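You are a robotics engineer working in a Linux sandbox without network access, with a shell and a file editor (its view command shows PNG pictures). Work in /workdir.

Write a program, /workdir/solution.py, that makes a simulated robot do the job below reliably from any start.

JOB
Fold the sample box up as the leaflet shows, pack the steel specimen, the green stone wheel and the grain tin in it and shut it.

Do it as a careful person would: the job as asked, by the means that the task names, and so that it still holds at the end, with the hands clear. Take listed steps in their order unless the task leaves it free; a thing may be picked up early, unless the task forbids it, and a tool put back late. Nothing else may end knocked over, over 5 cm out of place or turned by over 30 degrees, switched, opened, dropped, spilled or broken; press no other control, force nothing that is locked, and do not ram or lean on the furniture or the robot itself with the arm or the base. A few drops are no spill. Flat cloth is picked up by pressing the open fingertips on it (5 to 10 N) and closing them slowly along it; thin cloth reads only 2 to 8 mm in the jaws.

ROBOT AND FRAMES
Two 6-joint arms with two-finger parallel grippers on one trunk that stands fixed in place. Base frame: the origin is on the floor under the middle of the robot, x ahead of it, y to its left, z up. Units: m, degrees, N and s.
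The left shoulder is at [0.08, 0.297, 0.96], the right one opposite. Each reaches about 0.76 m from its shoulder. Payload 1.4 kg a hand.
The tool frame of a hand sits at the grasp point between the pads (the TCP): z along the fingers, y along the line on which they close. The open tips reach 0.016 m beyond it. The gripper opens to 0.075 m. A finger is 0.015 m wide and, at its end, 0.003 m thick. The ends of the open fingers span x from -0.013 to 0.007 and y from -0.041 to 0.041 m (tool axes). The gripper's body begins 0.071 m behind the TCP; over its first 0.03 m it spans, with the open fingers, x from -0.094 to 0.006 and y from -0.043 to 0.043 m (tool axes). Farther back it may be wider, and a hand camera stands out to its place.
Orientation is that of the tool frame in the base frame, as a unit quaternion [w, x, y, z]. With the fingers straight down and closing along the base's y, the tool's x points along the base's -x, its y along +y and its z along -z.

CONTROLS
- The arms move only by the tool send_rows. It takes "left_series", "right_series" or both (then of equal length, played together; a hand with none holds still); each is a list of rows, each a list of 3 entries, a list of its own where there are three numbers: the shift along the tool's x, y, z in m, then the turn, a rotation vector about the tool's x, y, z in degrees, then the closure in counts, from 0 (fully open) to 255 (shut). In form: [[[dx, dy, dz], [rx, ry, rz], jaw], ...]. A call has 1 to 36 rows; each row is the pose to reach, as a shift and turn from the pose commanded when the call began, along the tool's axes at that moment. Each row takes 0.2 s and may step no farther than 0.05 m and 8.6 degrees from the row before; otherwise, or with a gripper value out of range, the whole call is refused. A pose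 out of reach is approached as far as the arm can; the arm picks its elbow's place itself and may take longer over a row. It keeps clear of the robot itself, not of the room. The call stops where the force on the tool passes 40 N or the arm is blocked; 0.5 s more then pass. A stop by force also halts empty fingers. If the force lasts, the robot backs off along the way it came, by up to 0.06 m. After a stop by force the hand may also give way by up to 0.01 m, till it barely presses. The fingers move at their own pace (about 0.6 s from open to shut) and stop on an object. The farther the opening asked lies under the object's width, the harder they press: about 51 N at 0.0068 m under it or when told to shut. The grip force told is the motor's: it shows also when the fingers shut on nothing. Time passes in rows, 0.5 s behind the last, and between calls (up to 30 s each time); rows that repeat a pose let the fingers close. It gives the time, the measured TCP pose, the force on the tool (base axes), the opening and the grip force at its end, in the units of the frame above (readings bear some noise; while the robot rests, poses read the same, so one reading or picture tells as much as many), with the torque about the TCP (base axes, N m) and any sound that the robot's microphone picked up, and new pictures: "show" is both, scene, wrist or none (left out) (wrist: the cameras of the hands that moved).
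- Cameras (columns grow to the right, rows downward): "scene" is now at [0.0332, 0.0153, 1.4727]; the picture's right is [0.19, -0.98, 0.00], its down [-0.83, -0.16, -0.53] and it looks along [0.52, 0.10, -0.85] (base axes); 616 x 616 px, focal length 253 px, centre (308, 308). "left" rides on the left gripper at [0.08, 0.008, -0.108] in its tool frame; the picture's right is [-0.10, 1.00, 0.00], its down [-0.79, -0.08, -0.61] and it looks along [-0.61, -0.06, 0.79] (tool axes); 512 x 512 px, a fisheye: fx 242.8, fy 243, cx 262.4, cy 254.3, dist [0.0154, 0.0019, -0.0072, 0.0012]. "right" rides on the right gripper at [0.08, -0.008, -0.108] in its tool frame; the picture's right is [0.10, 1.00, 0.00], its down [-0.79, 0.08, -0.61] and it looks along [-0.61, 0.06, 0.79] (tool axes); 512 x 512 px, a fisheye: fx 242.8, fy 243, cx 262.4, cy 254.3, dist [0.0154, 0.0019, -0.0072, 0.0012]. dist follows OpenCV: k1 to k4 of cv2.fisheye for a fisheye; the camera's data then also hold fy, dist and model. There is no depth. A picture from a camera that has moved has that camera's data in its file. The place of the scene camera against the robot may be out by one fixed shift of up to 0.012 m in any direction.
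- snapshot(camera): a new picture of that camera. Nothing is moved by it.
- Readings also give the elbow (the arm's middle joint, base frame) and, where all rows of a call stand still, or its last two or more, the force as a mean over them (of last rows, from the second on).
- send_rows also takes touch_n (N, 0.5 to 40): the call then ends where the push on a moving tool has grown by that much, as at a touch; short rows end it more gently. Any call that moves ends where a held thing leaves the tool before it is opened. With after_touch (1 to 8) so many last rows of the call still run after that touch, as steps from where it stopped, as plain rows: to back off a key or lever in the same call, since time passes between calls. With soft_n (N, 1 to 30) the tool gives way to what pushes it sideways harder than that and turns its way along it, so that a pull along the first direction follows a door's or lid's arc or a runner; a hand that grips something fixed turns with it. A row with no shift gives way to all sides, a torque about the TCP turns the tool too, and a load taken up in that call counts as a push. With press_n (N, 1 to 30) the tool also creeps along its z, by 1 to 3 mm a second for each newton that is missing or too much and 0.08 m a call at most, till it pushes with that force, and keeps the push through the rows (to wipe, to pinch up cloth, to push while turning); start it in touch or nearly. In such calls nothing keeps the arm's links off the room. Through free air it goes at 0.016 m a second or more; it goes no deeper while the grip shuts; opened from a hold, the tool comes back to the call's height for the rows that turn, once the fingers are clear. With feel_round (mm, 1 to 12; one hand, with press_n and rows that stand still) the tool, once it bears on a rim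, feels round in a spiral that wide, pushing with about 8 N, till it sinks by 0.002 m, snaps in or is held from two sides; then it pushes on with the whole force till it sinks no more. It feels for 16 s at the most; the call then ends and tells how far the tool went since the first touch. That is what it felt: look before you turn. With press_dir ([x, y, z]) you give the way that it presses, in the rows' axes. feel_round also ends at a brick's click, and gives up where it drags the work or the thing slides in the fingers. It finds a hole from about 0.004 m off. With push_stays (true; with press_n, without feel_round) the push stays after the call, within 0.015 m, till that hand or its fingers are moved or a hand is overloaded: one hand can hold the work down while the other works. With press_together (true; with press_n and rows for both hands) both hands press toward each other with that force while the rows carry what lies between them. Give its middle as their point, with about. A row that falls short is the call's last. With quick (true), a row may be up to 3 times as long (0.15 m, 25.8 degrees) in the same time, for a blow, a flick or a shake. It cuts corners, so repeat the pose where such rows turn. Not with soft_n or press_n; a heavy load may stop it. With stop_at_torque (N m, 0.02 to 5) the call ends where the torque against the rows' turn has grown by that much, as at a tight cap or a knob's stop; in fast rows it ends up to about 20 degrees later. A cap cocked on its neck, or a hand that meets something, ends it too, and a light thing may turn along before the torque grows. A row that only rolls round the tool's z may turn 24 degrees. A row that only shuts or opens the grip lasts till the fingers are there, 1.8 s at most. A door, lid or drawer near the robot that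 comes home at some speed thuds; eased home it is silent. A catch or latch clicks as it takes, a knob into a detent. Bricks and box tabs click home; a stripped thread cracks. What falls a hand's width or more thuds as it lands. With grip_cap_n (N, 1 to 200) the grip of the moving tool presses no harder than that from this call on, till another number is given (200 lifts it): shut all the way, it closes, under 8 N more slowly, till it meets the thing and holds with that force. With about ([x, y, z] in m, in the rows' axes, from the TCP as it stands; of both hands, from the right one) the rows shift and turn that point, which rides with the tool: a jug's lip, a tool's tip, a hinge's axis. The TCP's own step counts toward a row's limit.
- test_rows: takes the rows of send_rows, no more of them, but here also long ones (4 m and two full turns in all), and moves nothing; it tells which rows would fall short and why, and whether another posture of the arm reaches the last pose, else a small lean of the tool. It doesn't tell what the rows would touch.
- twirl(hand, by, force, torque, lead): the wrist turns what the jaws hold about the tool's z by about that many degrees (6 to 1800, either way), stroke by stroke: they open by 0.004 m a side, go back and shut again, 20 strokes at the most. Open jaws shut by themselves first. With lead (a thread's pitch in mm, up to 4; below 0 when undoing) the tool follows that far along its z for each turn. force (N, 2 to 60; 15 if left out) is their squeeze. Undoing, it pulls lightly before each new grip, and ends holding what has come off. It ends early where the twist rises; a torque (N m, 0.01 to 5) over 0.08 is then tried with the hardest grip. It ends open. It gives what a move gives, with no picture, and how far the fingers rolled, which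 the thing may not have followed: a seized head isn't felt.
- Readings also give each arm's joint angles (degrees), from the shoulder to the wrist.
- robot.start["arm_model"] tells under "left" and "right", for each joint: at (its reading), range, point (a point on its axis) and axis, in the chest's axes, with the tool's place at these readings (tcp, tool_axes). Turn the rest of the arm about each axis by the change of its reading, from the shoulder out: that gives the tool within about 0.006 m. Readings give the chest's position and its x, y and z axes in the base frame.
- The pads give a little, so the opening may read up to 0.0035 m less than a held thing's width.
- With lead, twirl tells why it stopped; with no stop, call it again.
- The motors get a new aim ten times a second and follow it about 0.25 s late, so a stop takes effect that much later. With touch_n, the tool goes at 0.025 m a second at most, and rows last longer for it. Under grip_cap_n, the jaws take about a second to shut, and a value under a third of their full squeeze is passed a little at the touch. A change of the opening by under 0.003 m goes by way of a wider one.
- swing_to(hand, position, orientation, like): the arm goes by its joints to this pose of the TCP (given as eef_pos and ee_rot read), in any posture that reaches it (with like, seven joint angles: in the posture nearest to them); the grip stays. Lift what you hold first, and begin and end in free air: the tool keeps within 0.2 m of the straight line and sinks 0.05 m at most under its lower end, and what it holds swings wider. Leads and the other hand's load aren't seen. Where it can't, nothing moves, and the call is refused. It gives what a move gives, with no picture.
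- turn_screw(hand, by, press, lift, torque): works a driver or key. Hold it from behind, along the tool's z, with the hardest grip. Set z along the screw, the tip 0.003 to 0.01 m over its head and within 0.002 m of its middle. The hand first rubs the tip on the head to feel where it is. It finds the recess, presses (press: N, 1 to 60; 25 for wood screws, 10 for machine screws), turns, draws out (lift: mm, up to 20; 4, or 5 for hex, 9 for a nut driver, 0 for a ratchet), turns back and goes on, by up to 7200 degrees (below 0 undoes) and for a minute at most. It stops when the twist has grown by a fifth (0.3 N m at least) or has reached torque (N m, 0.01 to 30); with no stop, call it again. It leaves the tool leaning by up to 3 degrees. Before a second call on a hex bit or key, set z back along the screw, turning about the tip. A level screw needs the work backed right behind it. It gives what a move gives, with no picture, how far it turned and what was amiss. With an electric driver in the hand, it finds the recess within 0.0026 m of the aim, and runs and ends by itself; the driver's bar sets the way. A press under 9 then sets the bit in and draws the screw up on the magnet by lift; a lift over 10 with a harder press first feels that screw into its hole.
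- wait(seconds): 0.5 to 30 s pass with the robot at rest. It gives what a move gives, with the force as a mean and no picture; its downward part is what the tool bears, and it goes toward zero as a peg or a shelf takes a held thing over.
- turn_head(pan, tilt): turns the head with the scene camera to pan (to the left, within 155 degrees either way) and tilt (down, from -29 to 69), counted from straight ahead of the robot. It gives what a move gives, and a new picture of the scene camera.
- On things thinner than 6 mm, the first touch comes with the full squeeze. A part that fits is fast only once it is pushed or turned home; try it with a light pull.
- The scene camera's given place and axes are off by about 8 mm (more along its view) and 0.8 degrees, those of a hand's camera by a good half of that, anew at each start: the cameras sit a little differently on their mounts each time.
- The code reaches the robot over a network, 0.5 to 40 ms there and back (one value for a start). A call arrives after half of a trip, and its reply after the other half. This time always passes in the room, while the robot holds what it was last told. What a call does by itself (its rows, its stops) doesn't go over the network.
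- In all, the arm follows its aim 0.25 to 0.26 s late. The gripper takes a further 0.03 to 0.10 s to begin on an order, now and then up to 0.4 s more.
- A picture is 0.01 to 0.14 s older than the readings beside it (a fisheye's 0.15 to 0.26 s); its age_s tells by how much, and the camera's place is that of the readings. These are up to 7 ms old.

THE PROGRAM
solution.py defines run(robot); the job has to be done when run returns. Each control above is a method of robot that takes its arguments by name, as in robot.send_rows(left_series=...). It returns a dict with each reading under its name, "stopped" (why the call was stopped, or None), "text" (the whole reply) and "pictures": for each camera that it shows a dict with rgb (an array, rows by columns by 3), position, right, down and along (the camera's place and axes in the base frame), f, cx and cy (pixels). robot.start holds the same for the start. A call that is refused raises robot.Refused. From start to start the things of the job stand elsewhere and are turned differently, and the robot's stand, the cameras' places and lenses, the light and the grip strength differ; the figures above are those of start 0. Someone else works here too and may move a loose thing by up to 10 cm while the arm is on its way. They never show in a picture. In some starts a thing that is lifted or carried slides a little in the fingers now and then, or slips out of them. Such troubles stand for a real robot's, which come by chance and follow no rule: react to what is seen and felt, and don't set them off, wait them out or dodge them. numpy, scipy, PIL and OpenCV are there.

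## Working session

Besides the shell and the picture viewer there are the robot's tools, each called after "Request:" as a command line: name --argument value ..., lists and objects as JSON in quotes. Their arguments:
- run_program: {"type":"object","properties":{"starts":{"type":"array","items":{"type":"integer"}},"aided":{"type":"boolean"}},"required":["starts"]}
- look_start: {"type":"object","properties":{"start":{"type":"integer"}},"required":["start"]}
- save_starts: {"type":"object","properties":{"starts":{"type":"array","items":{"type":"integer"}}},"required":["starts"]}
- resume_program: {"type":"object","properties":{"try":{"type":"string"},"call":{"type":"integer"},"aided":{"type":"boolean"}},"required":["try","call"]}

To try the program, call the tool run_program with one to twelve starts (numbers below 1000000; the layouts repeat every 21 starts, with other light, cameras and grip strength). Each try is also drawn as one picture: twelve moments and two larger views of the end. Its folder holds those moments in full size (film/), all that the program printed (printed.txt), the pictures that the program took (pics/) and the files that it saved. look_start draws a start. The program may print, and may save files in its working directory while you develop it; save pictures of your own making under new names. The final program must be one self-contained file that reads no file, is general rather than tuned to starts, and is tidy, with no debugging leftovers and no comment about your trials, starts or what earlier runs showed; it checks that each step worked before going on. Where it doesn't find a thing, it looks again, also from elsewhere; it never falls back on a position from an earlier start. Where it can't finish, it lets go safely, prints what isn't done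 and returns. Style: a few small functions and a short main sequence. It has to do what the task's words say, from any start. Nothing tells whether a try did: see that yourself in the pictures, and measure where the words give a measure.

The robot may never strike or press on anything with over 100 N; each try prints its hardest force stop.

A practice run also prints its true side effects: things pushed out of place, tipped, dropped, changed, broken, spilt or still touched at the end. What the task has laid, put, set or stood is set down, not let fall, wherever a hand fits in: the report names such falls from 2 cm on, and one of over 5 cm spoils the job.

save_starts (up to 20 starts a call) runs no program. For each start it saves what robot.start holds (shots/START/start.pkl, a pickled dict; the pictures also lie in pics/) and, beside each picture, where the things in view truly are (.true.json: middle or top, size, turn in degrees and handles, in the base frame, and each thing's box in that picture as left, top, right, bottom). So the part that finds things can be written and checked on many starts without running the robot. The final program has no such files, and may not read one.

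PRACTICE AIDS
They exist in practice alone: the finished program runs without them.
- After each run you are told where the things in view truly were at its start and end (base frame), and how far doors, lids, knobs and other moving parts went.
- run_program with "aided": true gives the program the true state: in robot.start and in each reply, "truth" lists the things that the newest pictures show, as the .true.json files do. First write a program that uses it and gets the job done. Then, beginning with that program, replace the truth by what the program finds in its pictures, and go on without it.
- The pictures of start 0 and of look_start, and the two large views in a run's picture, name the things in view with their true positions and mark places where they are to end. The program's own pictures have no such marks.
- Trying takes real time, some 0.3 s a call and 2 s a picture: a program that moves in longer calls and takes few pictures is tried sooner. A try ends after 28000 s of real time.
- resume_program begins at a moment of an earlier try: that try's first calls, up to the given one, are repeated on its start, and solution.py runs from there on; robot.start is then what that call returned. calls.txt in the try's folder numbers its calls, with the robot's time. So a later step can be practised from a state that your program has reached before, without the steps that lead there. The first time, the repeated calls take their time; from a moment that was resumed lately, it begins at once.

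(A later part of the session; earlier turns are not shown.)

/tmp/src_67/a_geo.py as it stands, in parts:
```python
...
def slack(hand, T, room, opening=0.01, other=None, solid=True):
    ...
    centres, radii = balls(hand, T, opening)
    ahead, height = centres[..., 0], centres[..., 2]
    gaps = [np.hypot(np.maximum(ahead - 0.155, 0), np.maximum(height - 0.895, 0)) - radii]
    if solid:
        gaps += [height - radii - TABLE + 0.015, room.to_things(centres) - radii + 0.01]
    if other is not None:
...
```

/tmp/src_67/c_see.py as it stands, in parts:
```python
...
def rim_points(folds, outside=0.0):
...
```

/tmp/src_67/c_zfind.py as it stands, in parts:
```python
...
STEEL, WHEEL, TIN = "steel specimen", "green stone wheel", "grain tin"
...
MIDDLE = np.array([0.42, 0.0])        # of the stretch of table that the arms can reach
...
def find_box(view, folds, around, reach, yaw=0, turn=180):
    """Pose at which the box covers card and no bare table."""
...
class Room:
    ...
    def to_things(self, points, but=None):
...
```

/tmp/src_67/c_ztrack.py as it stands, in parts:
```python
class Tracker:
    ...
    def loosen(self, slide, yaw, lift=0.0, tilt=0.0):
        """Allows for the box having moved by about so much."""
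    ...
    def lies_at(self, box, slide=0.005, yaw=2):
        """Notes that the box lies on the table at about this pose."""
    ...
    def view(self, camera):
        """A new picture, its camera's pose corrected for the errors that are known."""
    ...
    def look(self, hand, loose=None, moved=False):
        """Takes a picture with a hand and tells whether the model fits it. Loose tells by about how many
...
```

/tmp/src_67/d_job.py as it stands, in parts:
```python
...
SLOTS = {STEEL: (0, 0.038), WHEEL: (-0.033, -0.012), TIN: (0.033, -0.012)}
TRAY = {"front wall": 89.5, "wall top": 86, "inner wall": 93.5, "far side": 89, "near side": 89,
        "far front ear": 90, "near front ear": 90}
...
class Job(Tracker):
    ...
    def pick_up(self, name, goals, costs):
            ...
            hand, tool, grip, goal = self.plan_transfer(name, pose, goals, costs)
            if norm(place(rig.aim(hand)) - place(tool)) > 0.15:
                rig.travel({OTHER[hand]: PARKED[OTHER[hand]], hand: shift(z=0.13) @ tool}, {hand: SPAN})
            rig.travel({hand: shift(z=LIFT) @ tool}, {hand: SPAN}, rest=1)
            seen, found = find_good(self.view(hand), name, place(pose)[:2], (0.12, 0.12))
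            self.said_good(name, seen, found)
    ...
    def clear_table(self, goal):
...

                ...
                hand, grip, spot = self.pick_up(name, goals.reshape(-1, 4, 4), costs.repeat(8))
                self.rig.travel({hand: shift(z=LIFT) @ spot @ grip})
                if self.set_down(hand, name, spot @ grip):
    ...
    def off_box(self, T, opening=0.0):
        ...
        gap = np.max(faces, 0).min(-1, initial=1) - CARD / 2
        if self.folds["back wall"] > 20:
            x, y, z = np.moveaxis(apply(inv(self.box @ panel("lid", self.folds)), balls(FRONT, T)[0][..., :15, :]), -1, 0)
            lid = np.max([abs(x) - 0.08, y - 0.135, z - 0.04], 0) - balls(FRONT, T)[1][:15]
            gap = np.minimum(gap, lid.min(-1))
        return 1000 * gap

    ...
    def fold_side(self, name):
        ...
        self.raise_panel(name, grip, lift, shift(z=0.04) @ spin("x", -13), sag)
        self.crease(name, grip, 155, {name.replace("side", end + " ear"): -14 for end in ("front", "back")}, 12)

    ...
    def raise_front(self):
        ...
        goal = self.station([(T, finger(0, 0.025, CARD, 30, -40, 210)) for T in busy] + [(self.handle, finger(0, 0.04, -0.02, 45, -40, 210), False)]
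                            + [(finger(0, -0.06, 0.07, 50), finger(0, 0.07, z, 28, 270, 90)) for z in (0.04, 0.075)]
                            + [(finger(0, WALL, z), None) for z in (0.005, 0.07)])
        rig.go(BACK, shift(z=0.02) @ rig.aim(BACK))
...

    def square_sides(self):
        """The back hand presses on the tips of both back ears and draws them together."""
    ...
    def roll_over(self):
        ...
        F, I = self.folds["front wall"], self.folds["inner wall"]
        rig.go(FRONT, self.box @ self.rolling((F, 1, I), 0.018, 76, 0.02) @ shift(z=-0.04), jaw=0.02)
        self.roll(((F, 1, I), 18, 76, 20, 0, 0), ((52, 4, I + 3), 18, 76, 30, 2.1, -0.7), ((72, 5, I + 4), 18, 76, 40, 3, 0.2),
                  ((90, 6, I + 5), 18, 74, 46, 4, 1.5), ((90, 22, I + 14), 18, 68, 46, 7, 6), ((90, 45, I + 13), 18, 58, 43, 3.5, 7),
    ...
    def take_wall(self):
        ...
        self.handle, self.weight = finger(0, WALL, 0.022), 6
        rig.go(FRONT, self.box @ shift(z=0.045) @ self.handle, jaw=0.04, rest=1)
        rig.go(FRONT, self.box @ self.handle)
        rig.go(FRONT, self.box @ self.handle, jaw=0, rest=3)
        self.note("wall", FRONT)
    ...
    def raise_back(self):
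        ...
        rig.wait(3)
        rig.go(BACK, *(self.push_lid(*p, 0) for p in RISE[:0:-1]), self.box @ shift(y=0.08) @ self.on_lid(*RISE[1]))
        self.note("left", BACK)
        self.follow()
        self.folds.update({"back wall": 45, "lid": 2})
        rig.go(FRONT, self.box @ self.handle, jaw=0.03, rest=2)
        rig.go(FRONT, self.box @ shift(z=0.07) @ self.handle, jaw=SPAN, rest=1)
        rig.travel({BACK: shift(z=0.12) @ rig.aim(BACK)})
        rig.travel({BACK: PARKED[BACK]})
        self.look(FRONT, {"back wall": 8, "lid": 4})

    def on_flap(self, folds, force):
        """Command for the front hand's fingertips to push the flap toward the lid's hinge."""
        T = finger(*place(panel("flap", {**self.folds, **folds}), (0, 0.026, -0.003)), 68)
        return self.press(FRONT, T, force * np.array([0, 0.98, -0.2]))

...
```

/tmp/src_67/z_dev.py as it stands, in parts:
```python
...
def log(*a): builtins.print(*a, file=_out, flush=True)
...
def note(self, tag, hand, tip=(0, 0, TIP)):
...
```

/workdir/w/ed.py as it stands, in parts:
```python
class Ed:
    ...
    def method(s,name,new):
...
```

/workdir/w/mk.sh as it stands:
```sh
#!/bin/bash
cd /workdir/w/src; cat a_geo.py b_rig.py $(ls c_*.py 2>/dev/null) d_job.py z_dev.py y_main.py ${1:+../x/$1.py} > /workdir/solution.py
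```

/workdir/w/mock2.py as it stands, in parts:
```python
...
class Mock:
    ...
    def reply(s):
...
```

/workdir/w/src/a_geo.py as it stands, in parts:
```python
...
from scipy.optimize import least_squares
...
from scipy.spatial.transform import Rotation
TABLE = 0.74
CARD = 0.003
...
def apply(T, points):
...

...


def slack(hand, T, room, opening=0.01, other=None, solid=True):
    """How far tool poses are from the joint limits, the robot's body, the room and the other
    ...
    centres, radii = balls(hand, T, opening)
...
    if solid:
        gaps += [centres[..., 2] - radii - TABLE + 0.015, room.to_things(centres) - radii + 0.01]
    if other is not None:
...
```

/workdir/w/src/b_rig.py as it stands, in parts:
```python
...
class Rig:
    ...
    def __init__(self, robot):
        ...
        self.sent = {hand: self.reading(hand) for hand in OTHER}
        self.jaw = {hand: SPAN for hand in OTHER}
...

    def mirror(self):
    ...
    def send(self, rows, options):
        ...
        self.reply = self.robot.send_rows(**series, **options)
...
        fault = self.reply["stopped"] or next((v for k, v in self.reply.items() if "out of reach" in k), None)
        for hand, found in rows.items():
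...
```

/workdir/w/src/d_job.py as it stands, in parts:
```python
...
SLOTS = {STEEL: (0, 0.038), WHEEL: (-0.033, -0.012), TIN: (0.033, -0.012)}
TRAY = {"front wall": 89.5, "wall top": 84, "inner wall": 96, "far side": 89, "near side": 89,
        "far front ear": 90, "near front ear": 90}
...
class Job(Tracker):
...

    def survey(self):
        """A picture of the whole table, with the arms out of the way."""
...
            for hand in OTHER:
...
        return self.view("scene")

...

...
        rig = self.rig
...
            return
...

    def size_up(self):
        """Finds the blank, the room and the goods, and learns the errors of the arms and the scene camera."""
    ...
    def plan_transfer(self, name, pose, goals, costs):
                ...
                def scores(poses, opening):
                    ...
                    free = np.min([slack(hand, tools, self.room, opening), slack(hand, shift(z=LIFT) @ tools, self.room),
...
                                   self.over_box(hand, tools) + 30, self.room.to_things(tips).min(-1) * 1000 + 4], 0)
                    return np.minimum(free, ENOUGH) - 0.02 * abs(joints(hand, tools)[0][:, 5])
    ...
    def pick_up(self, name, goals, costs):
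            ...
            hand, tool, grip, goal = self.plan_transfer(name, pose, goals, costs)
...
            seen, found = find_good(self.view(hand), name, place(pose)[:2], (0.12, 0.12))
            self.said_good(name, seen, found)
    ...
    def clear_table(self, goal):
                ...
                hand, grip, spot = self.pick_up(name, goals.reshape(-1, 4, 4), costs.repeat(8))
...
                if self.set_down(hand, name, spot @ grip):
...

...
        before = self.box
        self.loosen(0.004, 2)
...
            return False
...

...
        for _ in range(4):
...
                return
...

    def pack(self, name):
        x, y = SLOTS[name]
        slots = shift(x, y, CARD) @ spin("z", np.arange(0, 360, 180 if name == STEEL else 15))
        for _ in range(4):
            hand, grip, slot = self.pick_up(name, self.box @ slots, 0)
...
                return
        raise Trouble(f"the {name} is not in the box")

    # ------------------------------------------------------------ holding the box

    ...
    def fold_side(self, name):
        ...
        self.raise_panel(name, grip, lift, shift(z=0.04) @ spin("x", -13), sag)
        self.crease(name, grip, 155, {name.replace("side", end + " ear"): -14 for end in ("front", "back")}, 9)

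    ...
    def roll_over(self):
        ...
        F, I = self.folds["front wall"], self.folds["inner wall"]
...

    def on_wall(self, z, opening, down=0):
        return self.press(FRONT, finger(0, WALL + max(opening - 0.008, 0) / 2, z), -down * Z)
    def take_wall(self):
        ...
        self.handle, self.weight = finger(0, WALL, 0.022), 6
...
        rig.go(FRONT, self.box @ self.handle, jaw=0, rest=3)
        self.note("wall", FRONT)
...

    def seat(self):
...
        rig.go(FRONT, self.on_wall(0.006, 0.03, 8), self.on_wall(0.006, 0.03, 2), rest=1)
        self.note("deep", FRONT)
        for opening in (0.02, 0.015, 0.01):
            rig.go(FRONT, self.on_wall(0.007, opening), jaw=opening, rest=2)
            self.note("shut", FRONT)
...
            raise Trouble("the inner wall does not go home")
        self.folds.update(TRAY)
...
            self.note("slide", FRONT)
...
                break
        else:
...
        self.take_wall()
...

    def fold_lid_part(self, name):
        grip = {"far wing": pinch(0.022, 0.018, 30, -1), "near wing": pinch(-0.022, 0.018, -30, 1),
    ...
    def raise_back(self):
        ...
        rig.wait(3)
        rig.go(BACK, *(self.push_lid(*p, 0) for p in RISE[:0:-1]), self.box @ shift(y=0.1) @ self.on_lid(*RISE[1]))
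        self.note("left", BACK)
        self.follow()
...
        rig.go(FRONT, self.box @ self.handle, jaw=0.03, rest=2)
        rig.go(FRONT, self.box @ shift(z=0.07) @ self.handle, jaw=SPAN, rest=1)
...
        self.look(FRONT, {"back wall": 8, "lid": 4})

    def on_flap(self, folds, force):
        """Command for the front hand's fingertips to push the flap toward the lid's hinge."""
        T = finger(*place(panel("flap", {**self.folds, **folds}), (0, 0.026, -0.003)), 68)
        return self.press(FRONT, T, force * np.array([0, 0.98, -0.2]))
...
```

```bash
cd /workdir/w; cp -r src /tmp/src_67; python3 - <<'E'
from ed import Ed
a=Ed('a_geo.py'); a('from scipy.spatial import ConvexHull','from scipy.spatial import ConvexHull, cKDTree')
b=Ed('b_rig.py')
b('''        self.jaw = {hand: SPAN for hand in OTHER}
''','''        self.jaw = {hand: SPAN for hand in OTHER}
        self.clicks = 0
''')
b('''        fault = self.reply["stopped"]''','''        self.clicks += str(self.reply.get("heard")).count("click")
        fault = self.reply["stopped"]''')
d=Ed('d_job.py')
d.method('survey','''
    def survey(self):
        """A picture of the whole table, with the arms out of the way."""
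        if self.room:
            for hand in OTHER:
                self.fly(hand, PARKED[hand])
        self.rig.travel(ASIDE, rest=1)
        return self.view("scene")

    def over_box(self, hand, T):
        """How many millimetres a hand, and a thing in it, keep from the box."""
        centres, radii = balls(hand, T, SPAN)
        gaps = cKDTree(apply(self.box, rim_points(self.folds))).query(np.concatenate([centres, place(T)[..., None, :]], -2))[0]
        return 1000 * (gaps - np.r_[radii, 0.028]).min(-1)

    def fly(self, hand, goal, jaw=None):
        """Takes a hand to a goal, by a detour if the box or anything else is in the way."""
        rig = self.rig
        if np.allclose(rig.aim(hand), goal, atol=0.02) and jaw is None:
            return
        back, up = (g.ravel() for g in np.meshgrid((0, 0.04, 0.08), (0, 0.03, 0.06, 0.09, 0.12)))
        way = np.array([rig.aim(hand), *rig.arch(hand, goal, 9)])
        rise = np.minimum(up[:, None], np.maximum(TABLE + 0.22 - way[:, 2, 3], 0))
        ways = shift(-back[:, None] * np.sin(np.linspace(0, np.pi, len(way))), 0, rise) @ way
        ways = within_limits(hand, ways.reshape(-1, 4, 4)).reshape(ways.shape)
        centres, radii = balls(hand, ways, SPAN)
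        gaps = np.minimum(1000 * np.minimum(self.room.to_things(centres), to_body(centres)) - 1000 * radii, 30).min(-1)
        free = np.minimum(gaps, self.over_box(hand, ways))
        best = np.argmax(np.minimum(free, 20).sum(-1) - 60 * (up + back))
        log("fly", hand, "up", up[best], "back", back[best], "free", free[best].min().round())
        rig.go(hand, *ways[best], goal, jaw=jaw, step=0.045, turn=8.4, rest=1)
''')
a('''    ahead, height = centres[..., 0], centres[..., 2]
    gaps = [np.hypot(np.maximum(ahead - 0.155, 0), np.maximum(height - 0.895, 0)) - radii]
''','''    gaps = [to_body(centres) - radii]
''')
a('gaps += [height - radii','gaps += [centres[..., 2] - radii')
a('''def slack(hand''','''def to_body(points):
    return np.hypot(np.maximum(points[..., 0] - 0.155, 0), np.maximum(points[..., 2] - 0.895, 0))


def slack(hand''')
d('''        if self.folds["back wall"] > 20:
            x, y, z = np.moveaxis(apply(inv(self.box @ panel("lid", self.folds)), balls(FRONT, T)[0][..., :15, :]), -1, 0)
            lid = np.max([abs(x) - 0.08, y - 0.135, z - 0.04], 0) - balls(FRONT, T)[1][:15]
            gap = np.minimum(gap, lid.min(-1))
''','')
d('''self.off_box(tools, opening) * 1.5 + 10,''','''self.off_box(tools, opening) * 1.5 + 10, self.over_box(hand, shift(z=0.06) @ tools) + 18,
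                                   self.over_box(hand, tools) + 30,''')
d('''            if norm(place(rig.aim(hand)) - place(tool)) > 0.15:
                rig.travel({OTHER[hand]: PARKED[OTHER[hand]], hand: shift(z=0.13) @ tool}, {hand: SPAN})
            rig.travel({hand: shift(z=LIFT) @ tool}, {hand: SPAN}, rest=1)
''','''            self.fly(OTHER[hand], PARKED[OTHER[hand]])
            self.fly(hand, shift(z=LIFT) @ tool, SPAN)
''')
d('self.rig.travel({hand: shift(z=LIFT) @ spot @ grip})','self.fly(hand, shift(z=LIFT) @ spot @ grip)')
d.method('pack','''
    def locate(self, hand, loose=None):
        """Finds the box that nobody holds, also if it has been moved. Tells whether it is still where it was."""
        before = self.box
        self.loosen(0.004, 2)
        if not self.look(hand, loose, moved=True):
            box, found = find_box(self.survey(), self.folds, MIDDLE, (0.22, 0.4), yaw_of(self.box), 60)
            log("box again", place(box), found)
            self.lies_at(box, 0.01, 3)
            return False
        return norm(place(self.box) - place(before)) < 0.02

    def hover(self, hand, pose, loose=None, jaw=None):
        """Takes a hand to a pose over the box, following the box if that has been moved."""
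        for _ in range(4):
            self.fly(hand, self.box @ pose, jaw)
            if self.locate(hand, loose):
                return
        raise Trouble("the box is not found")

    def pack(self, name):
        x, y = SLOTS[name]
        slots = shift(x, y, CARD) @ spin("z", np.arange(0, 360, 180 if name == STEEL else 15))
        for _ in range(4):
            hand, grip, slot = self.pick_up(name, self.box @ slots, 0)
            tool = inv(self.box) @ slot @ grip
            self.hover(hand, shift(z=LIFT) @ tool)
            if self.rig.read(hand, "width") > 0.012 and self.set_down(hand, name, self.box @ tool):
                return
        raise Trouble(f"the {name} is not in the box")
''')
d('''        rig.travel({BACK: PARKED[BACK]})
        rig.travel({FRONT: self.box @ finger(0, WALL - 0.03, 0.1, 20)}, {FRONT: SPAN}, rest=1)
        self.loosen(0.004, 2)
        self.look(FRONT, {"back wall": 8, "lid": 8}, moved=True)
        behind = self.box @ shift(y=0.09) @ self.on_lid(*RISE[1])
        rig.travel({FRONT: self.box @ shift(z=0.03) @ STEADY, BACK: shift(z=0.12) @ behind}, dict.fromkeys(OTHER, 0))
''','''        self.fly(BACK, PARKED[BACK])
        self.hover(FRONT, finger(0, WALL - 0.03, 0.1, 20), {"back wall": 8, "lid": 8}, SPAN)
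        behind = self.box @ shift(y=0.1) @ self.on_lid(*RISE[1])
        rig.travel({FRONT: self.box @ shift(z=0.03) @ STEADY}, {FRONT: 0})
        self.fly(BACK, behind, 0)
''')
d('''        rig.travel({BACK: shift(z=0.12) @ rig.aim(BACK)})
        rig.travel({BACK: PARKED[BACK]})
''','''        self.fly(BACK, PARKED[BACK])
''')
d('''        self.folds.update({"back wall": 45, "lid": 2})''','''        self.folds.update({"back wall": 38, "lid": 1})''')
d('self.box @ shift(y=0.08) @ self.on_lid(*RISE[1]))','self.box @ shift(y=0.1) @ self.on_lid(*RISE[1]))')
d('for end in ("front", "back")}, 12)','for end in ("front", "back")}, 9)')
d.method('on_ears',''); d.method('square_sides','')
d('''                            + [(finger(0, -0.06, 0.07, 50), finger(0, 0.07, z, 28, 270, 90)) for z in (0.04, 0.075)]
''','')
d('''        rig.go(FRONT, self.box @ self.rolling((F, 1, I), 0.018, 76, 0.02) @ shift(z=-0.04), jaw=0.02)
''','''        rig.go(FRONT, self.box @ self.rolling((F, 1, I), 0.011, 76, 0.02) @ shift(z=-0.04), jaw=0.02)
''')
s=d.s; i=s.index('        self.roll(((F, 1, I), 18'); j=s.index('    def on_wall')
d(s[i:j],'''        self.roll(((F, 1, I), 11, 76, 20, 0, 0), ((52, 4, I + 2), 11, 76, 30, 2.3, -0.7), ((72, 4, I + 3), 11, 76, 40, 3.3, 0.2),
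                  ((90, 6, I + 4), 11, 72, 46, 4.4, 1.5), ((90, 22, I + 9), 11, 64, 46, 7, 7), ((90, 45, I + 10), 11, 54, 43, 4, 11),
                  ((90, 68, I + 10), 11, 45, 42, 1, 13), ((90, 92, I + 10), 12, 36, 42, 0, 13))
        rig.wait(1.5)
        self.note("wait", FRONT, (0, 0.021, TIP))
        self.roll(((90, 95, 37), 26, 24, 35, 0, 9), ((90, 95, 50), 35, 10, 31, 0, 10), ((90, 95, 60), 44, 0, 30, 0, 10))

''')
d.method('seat','''
    def seat(self):
        """Squeezes the inner wall home at its foot; then fingers that slide down it draw its tabs into their slots."""
        rig, clicks = self.rig, self.rig.clicks
        rig.go(FRONT, self.on_wall(0.006, 0.03, 8), self.on_wall(0.006, 0.03, 2), rest=1)
        self.note("deep", FRONT)
        for opening in (0.02, 0.015, 0.01):
            rig.go(FRONT, self.on_wall(0.007, opening), jaw=opening, rest=2)
            self.note("shut", FRONT)
        if rig.read(FRONT, "width") > 0.013:
            raise Trouble("the inner wall does not go home")
        self.folds.update(TRAY)
        for squeeze in (6, 9, 12):
            rig.go(FRONT, rig.aim(FRONT), self.on_wall(0.03, 0), jaw=0.025)
            rig.go(FRONT, rig.aim(FRONT), jaw=0, grip_cap_n=squeeze, rest=2)
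            rig.go(FRONT, self.on_wall(0.022, 0, 1.3 * squeeze), self.on_wall(0.014, 0, 2 * squeeze), step=0.012, rest=2)
            self.note("slide", FRONT)
            rig.go(FRONT, self.on_wall(0.014, 0))
            if rig.clicks >= clicks + 2:
                break
        else:
            raise Trouble("the tabs do not click home")
        rig.go(FRONT, self.on_wall(0.022, 0), jaw=0.025, grip_cap_n=200)
        self.take_wall()
        rig.go(BACK, self.hold, shift(z=0.1) @ self.hold)
''')
d('''        rig.go(FRONT, self.box @ shift(z=0.045) @ self.handle, jaw=0.04, rest=1)
        rig.go(FRONT, self.box @ self.handle)
''','''        rig.go(FRONT, self.box @ self.handle, rest=1)
''')
d('"wall top": 86, "inner wall": 93.5','"wall top": 84, "inner wall": 96')
E
./mk.sh; python3 mock2.py 8 | grep "MOCK\|TROUBLE\|transfer\|Error\|mock time\|^fly\|File"; grep "====" ../runs/065_start0/out.txt | tr '\n' ' '
```

```text
transfer steel specimen right lean 0 0 slack 20.0 21.0 to [ 0.51 -0.33  0.74]
fly left up 0.0 back 0.0 free 30.0
fly right up 0.0 back 0.0 free 30.0
fly right up 0.0 back 0.0 free 30.0
transfer green stone wheel right lean 0 0 slack 22.0 19.0 to [ 0.42 -0.39  0.74]
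fly right up 0.0 back 0.0 free 30.0
fly right up 0.0 back 0.0 free 30.0
  MOCK call 127 right slack 5.0 row 9 of 10 [ 12.  53.  59. -56.  44.  46.] [ 0.3  -0.11  0.71]
  MOCK call 139 right slack -4.0 row 1 of 10 [  8.  48.  66. -69.  53.  48.] [ 0.29 -0.11  0.77]
TROUBLE the tabs do not click home ['line 1346, in seat']
mock time 300 calls 181
==== size (call 1) ==== set out (call 31) ==== handle (call 54) ==== far side (call 75) ==== near side (call 87) ==== near back ear (call 99) ==== far back ear (call 112) ==== set (call 125) ==== near front ear (call 127) ==== far front ear (call 140) ==== end (call 153) ==== roll (call 166) ==== seat (call 188) ==== far wing (call 205) ==== near wing (call 217) ==== flap (call 229) ==== back (call 241) ==== steel specimen (call 253) ==== green stone wheel (call 265) ==== grain tin (call 277) ==== shut (call 289) ==== end2 (call 310) 
```

```bash
cd /workdir/w; ls; wc -l src/*; cat mk.sh; cat src/y_main.py; cat src/z_dev.py
```

```text
S.py
a.png
all.png
cal_10.pkl
cal_18.pkl
cam.py
e1.py
e10.py
e11.py
e12.py
e13.py
e14.py
e15.py
e2.py
e3.py
e4.py
e5.py
e6.py
e7.py
e8.py
e9.py
ed.py
g.sh
h.sh
kin.py
leaf.png
lib0.py
lib1.py
mk.sh
mock.py
mock2.py
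mont.py
o.sh
opt.py
opt2.py
opt3.py
p2.py
p3.py
plan.py
q1.py
r1.py
rect.pkl
src
st1.py
st2.py
st3.py
t.sh
t1.py
tab.py
truth.py
v1.py
v2.py
v3.py
v4.py
v5.py
v6.py
v7.py
v8.py
v9.py
x
  251 src/a_geo.py
  112 src/b_rig.py
  151 src/c_see.py
  136 src/c_zfind.py
   78 src/c_ztrack.py
  702 src/d_job.py
   17 src/y_main.py
   87 src/z_dev.py
 1534 total
#!/bin/bash
cd /workdir/w/src; cat a_geo.py b_rig.py $(ls c_*.py 2>/dev/null) d_job.py z_dev.py y_main.py ${1:+../x/$1.py} > /workdir/solution.py
def size_up(job):
    job.size_up()
    if 'sample box' in TRUTH:
        log('box off', truth_text(job)); job.bias = job.box @ inv(true_box(job.rig))
    log('errors', job.errors.round(1).tolist(), [len(m) for m in job.mounts.values()])
STAGES = [('size', size_up), ('set out', lambda j: j.set_out()), ('handle', lambda j: j.take_handle())]
STAGES += [(n, lambda j, n=n: j.fold_side(n)) for n in ('far side', 'near side')]
STAGES += [(n, lambda j, n=n: j.fold_ear(n)) for n in ('near back ear', 'far back ear')]
STAGES += [('set', lambda j: j.flatten_front())]
STAGES += [(n, lambda j, n=n: j.fold_ear(n)) for n in ('near front ear', 'far front ear')]
STAGES += [('end', lambda j: j.raise_front()), ('roll', lambda j: j.roll_over())]
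STAGES += [('seat', lambda j: j.seat())]
STAGES += [(n, lambda j, n=n: j.fold_lid_part(n)) for n in ('far wing', 'near wing', 'flap')]
STAGES += [('back', lambda j: j.raise_back())] + [(n, lambda j, n=n: j.pack(n)) for n in SIZES]
STAGES += [('shut', lambda j: j.shut())]
STAGES += [('end2', lambda j: j.rig.picture('scene'))]
def run(robot): staged(robot, STAGES)


# ---------------------------------------------------------------- development only
import pickle, glob, os, builtins, traceback, copy
np.set_printoptions(suppress=True, precision=3, linewidth=200)
_out = open('out.txt', 'w')
def log(*a): builtins.print(*a, file=_out, flush=True)
TRUTH = {}; SEEN = {}
SHORT = {'far side':'S','near side':'s','far front ear':'Ef','near front ear':'ef','far back ear':'Eb','near back ear':'eb','front wall':'F','wall top':'T','inner wall':'I','back wall':'B','lid':'lid','flap':'flap','far wing':'W','near wing':'w'}
class Spy:
    def __init__(s, robot): s._r = robot; s.start = robot.start; s.Refused = robot.Refused; s.n = 0; s.absorb(robot.start)
    def absorb(s, r):
        for t in r.get('truth', []) or []: TRUTH[t['name']] = t
        for l in r.get('text', '').splitlines():
            if re.search('sound|hear|click|thud|microph', l): log('   SOUND', l[:200], [k for k in r if re.search('sound|hear|click', k)])
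    def __getattr__(s, name):
        def f(**k):
            r = getattr(s._r, name)(**k); s.n += 1; s.absorb(r); return r
        return f
def true_box(rig):
    t = TRUTH['sample box']; return rig.glass @ on_table(t['centre'][0], t['centre'][1], t['yaw']) @ rig.glass @ (spin('z', 180) if rig.glass[1, 1] < 0 else np.eye(4))
def true_folds(rig):
    far, near = ('right', 'left') if rig.glass[1, 1] > 0 else ('left', 'right')
    names = {n: 'sample box ' + n.replace('far', far).replace('near', near).replace('wing', 'lid wing').replace('flap', 'lid flap') for n in SHORT}
    return {n: TRUTH[k]['now'] for n, k in names.items() if k in TRUTH}
LAST = {}
def truth_text(self):
    if 'sample box' not in TRUTH: return ''
    t = TRUTH['sample box']; D = inv(self.box) @ self.__dict__.get('bias', np.eye(4)) @ true_box(self.rig)
    s = " box(%d %d) y%d z%d t%s " % (*(place(D)[:2] * 1000).round(), round(yaw_of(D)), round((t['centre'][2] - 0.741) * 1000), t['tilt'])
    for n, a in true_folds(self.rig).items():
        if abs(a - LAST.get(n, 0)) > (0.9 if n in ('wall top', 'inner wall', 'lid', 'back wall') else 0.8 + 0.02 * abs(a)): s += f"{SHORT[n]}={a:.0f} "; LAST[n] = a
    return s
def note(self, tag, hand, tip=(0, 0, TIP)):
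    rig = self.rig
    log(f"{tag:6s} t={rig.reply['t']:.0f} {hand[0]} (%d %d %.1f) F(%.1f %.1f %.1f) w={rig.read(hand, 'width') * 1000:.1f} g={rig.read(hand, 'grip_force'):.0f}" % (*(place(inv(self.box) @ rig.pose(hand), tip) * 1000).round(1), *(rig.force(hand) @ self.box[:3, :3])) + truth_text(self))
Job.note = note
def debug(self, hand, view, scene, mean, p, hands, found, missed):
    img = view.shot['rgb'].copy()
    for q, cols in ((mean, ((255, 255, 0),) * 2), (p, ((255, 0, 0), (0, 0, 255)))):
        _, _, px, _, oc = visible_edges(view, scene(q), hands)
        for x, o in zip(px, oc): cv2.circle(img, (int(x[0] * 8 + .5), int(x[1] * 8 + .5)), 7, cols[int(o)], -1, cv2.LINE_AA, 3)
    tag = f"{self.rig.robot.n:03d}"
    cv2.imwrite(f"fit_{tag}.jpg", img[..., ::-1])
    pickle.dump(dict(shot=view.shot, hand=hand, job={k: v for k, v in self.__dict__.items() if k not in ('rig', 'room')}, rig={k: v for k, v in self.rig.__dict__.items() if k != 'robot'}, truth=TRUTH, loose=self.last_loose), open(f'look_{tag}.pkl', 'wb'))
    tf = true_folds(self.rig)
    self.said = f"look{tag} {hand[0]} {found.sum():.0f}/{missed.sum():.0f} d(%d %d %d|%.0f %.0f %.0f) " % (*(p[12:15] * 1000).round(), *np.degrees(p[15:18])) + ' '.join(f"{SHORT[n]}:{a:.0f}/{tf.get(n, np.nan):.0f}" for n, a in zip(CREASES, p[24:]) if n in (self.last_loose or {}) or abs(a - tf.get(n, a)) > 4)
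Tracker.debug = debug
_adjust = Tracker.adjust
def dev_adjust(self, hand, view, loose):
    self.last_loose = loose
    if not getattr(self.rig.robot._r, 'real', True):
        if 'front wall' in loose and not self.folds['front wall']: self.folds['front wall'] = 8
        return True
    r = _adjust(self, hand, view, loose)
    log(self.said + ('' if r else ' FAILED') + truth_text(self))
    return r
Tracker.adjust = dev_adjust
def said_good(self, name, pose, found):
    s = f'good {name[:5]} {found:.2f}'
    if pose is not None:
        s += ' at (%.3f %.3f)' % tuple(place(pose)[:2])
        if name in TRUTH:
            t = TRUTH[name]; g = self.rig.glass
            s += ' off (%d %d)' % tuple(1000 * (place(pose) - g[:3, :3] @ t['centre'])[:2]) + (' y%d' % ((yaw_of(pose) - g[1, 1] * t['yaw'] + 90) % 180 - 90) if name == STEEL else '')
    log(s)
Job.said_good = said_good
def staged(robot, stages):
    spy = Spy(robot); rig = Rig(spy); first = 0
    try:
        if robot.start['t'] > 0:
            for f in sorted(glob.glob('/workdir/runs/*/stage_*.pkl'), key=os.path.getmtime)[::-1]:
                c = pickle.load(open(f, 'rb'))
                if abs(c['t'] - robot.start['t']) < 0.06 and np.allclose(c['pos'], robot.start['left_eef_pos'], atol=0.001): break
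            else: raise SystemExit('no checkpoint')
            first = [n for n, _ in stages].index(c['name']); spy.n = c['n']; rig.__dict__.update(c['rig']); TRUTH.update({**c['truth'], **TRUTH})
            job = Job(rig); job.room = Room.__new__(Room); job.room.__dict__.update(c['room'] or {}); job.__dict__.update(c['job'])
            if 'end' in (c['room'] or {}): job.room.__dict__.update(edge=0.16, left=0.55, right=-0.56, leaflet=on_table(0.60, 0.085, -17), goods={})
        else: job = Job(rig)
        for name, f in stages[first:]:
            if getattr(robot, 'real', True): rig.wait(0.5)
            pickle.dump(dict(name=name, n=spy.n, t=rig.reply['t'], pos=rig.reply['left_eef_pos'], truth=TRUTH, room=job.room and job.room.__dict__, rig={k: v for k, v in rig.__dict__.items() if k not in ('robot', 'reply')}, job={k: v for k, v in job.__dict__.items() if k not in ('rig', 'room')}), open(f'stage_{spy.n:03d}.pkl', 'wb'))
            log(f'==== {name} (call {spy.n})'); f(job)
    except Trouble as e:
        log('TROUBLE', e, [l.split(', ', 1)[1] for l in traceback.format_exc().splitlines() if l.startswith('  File')][2:]); rig.picture('scene')
    except Exception:
        log(traceback.format_exc())
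```

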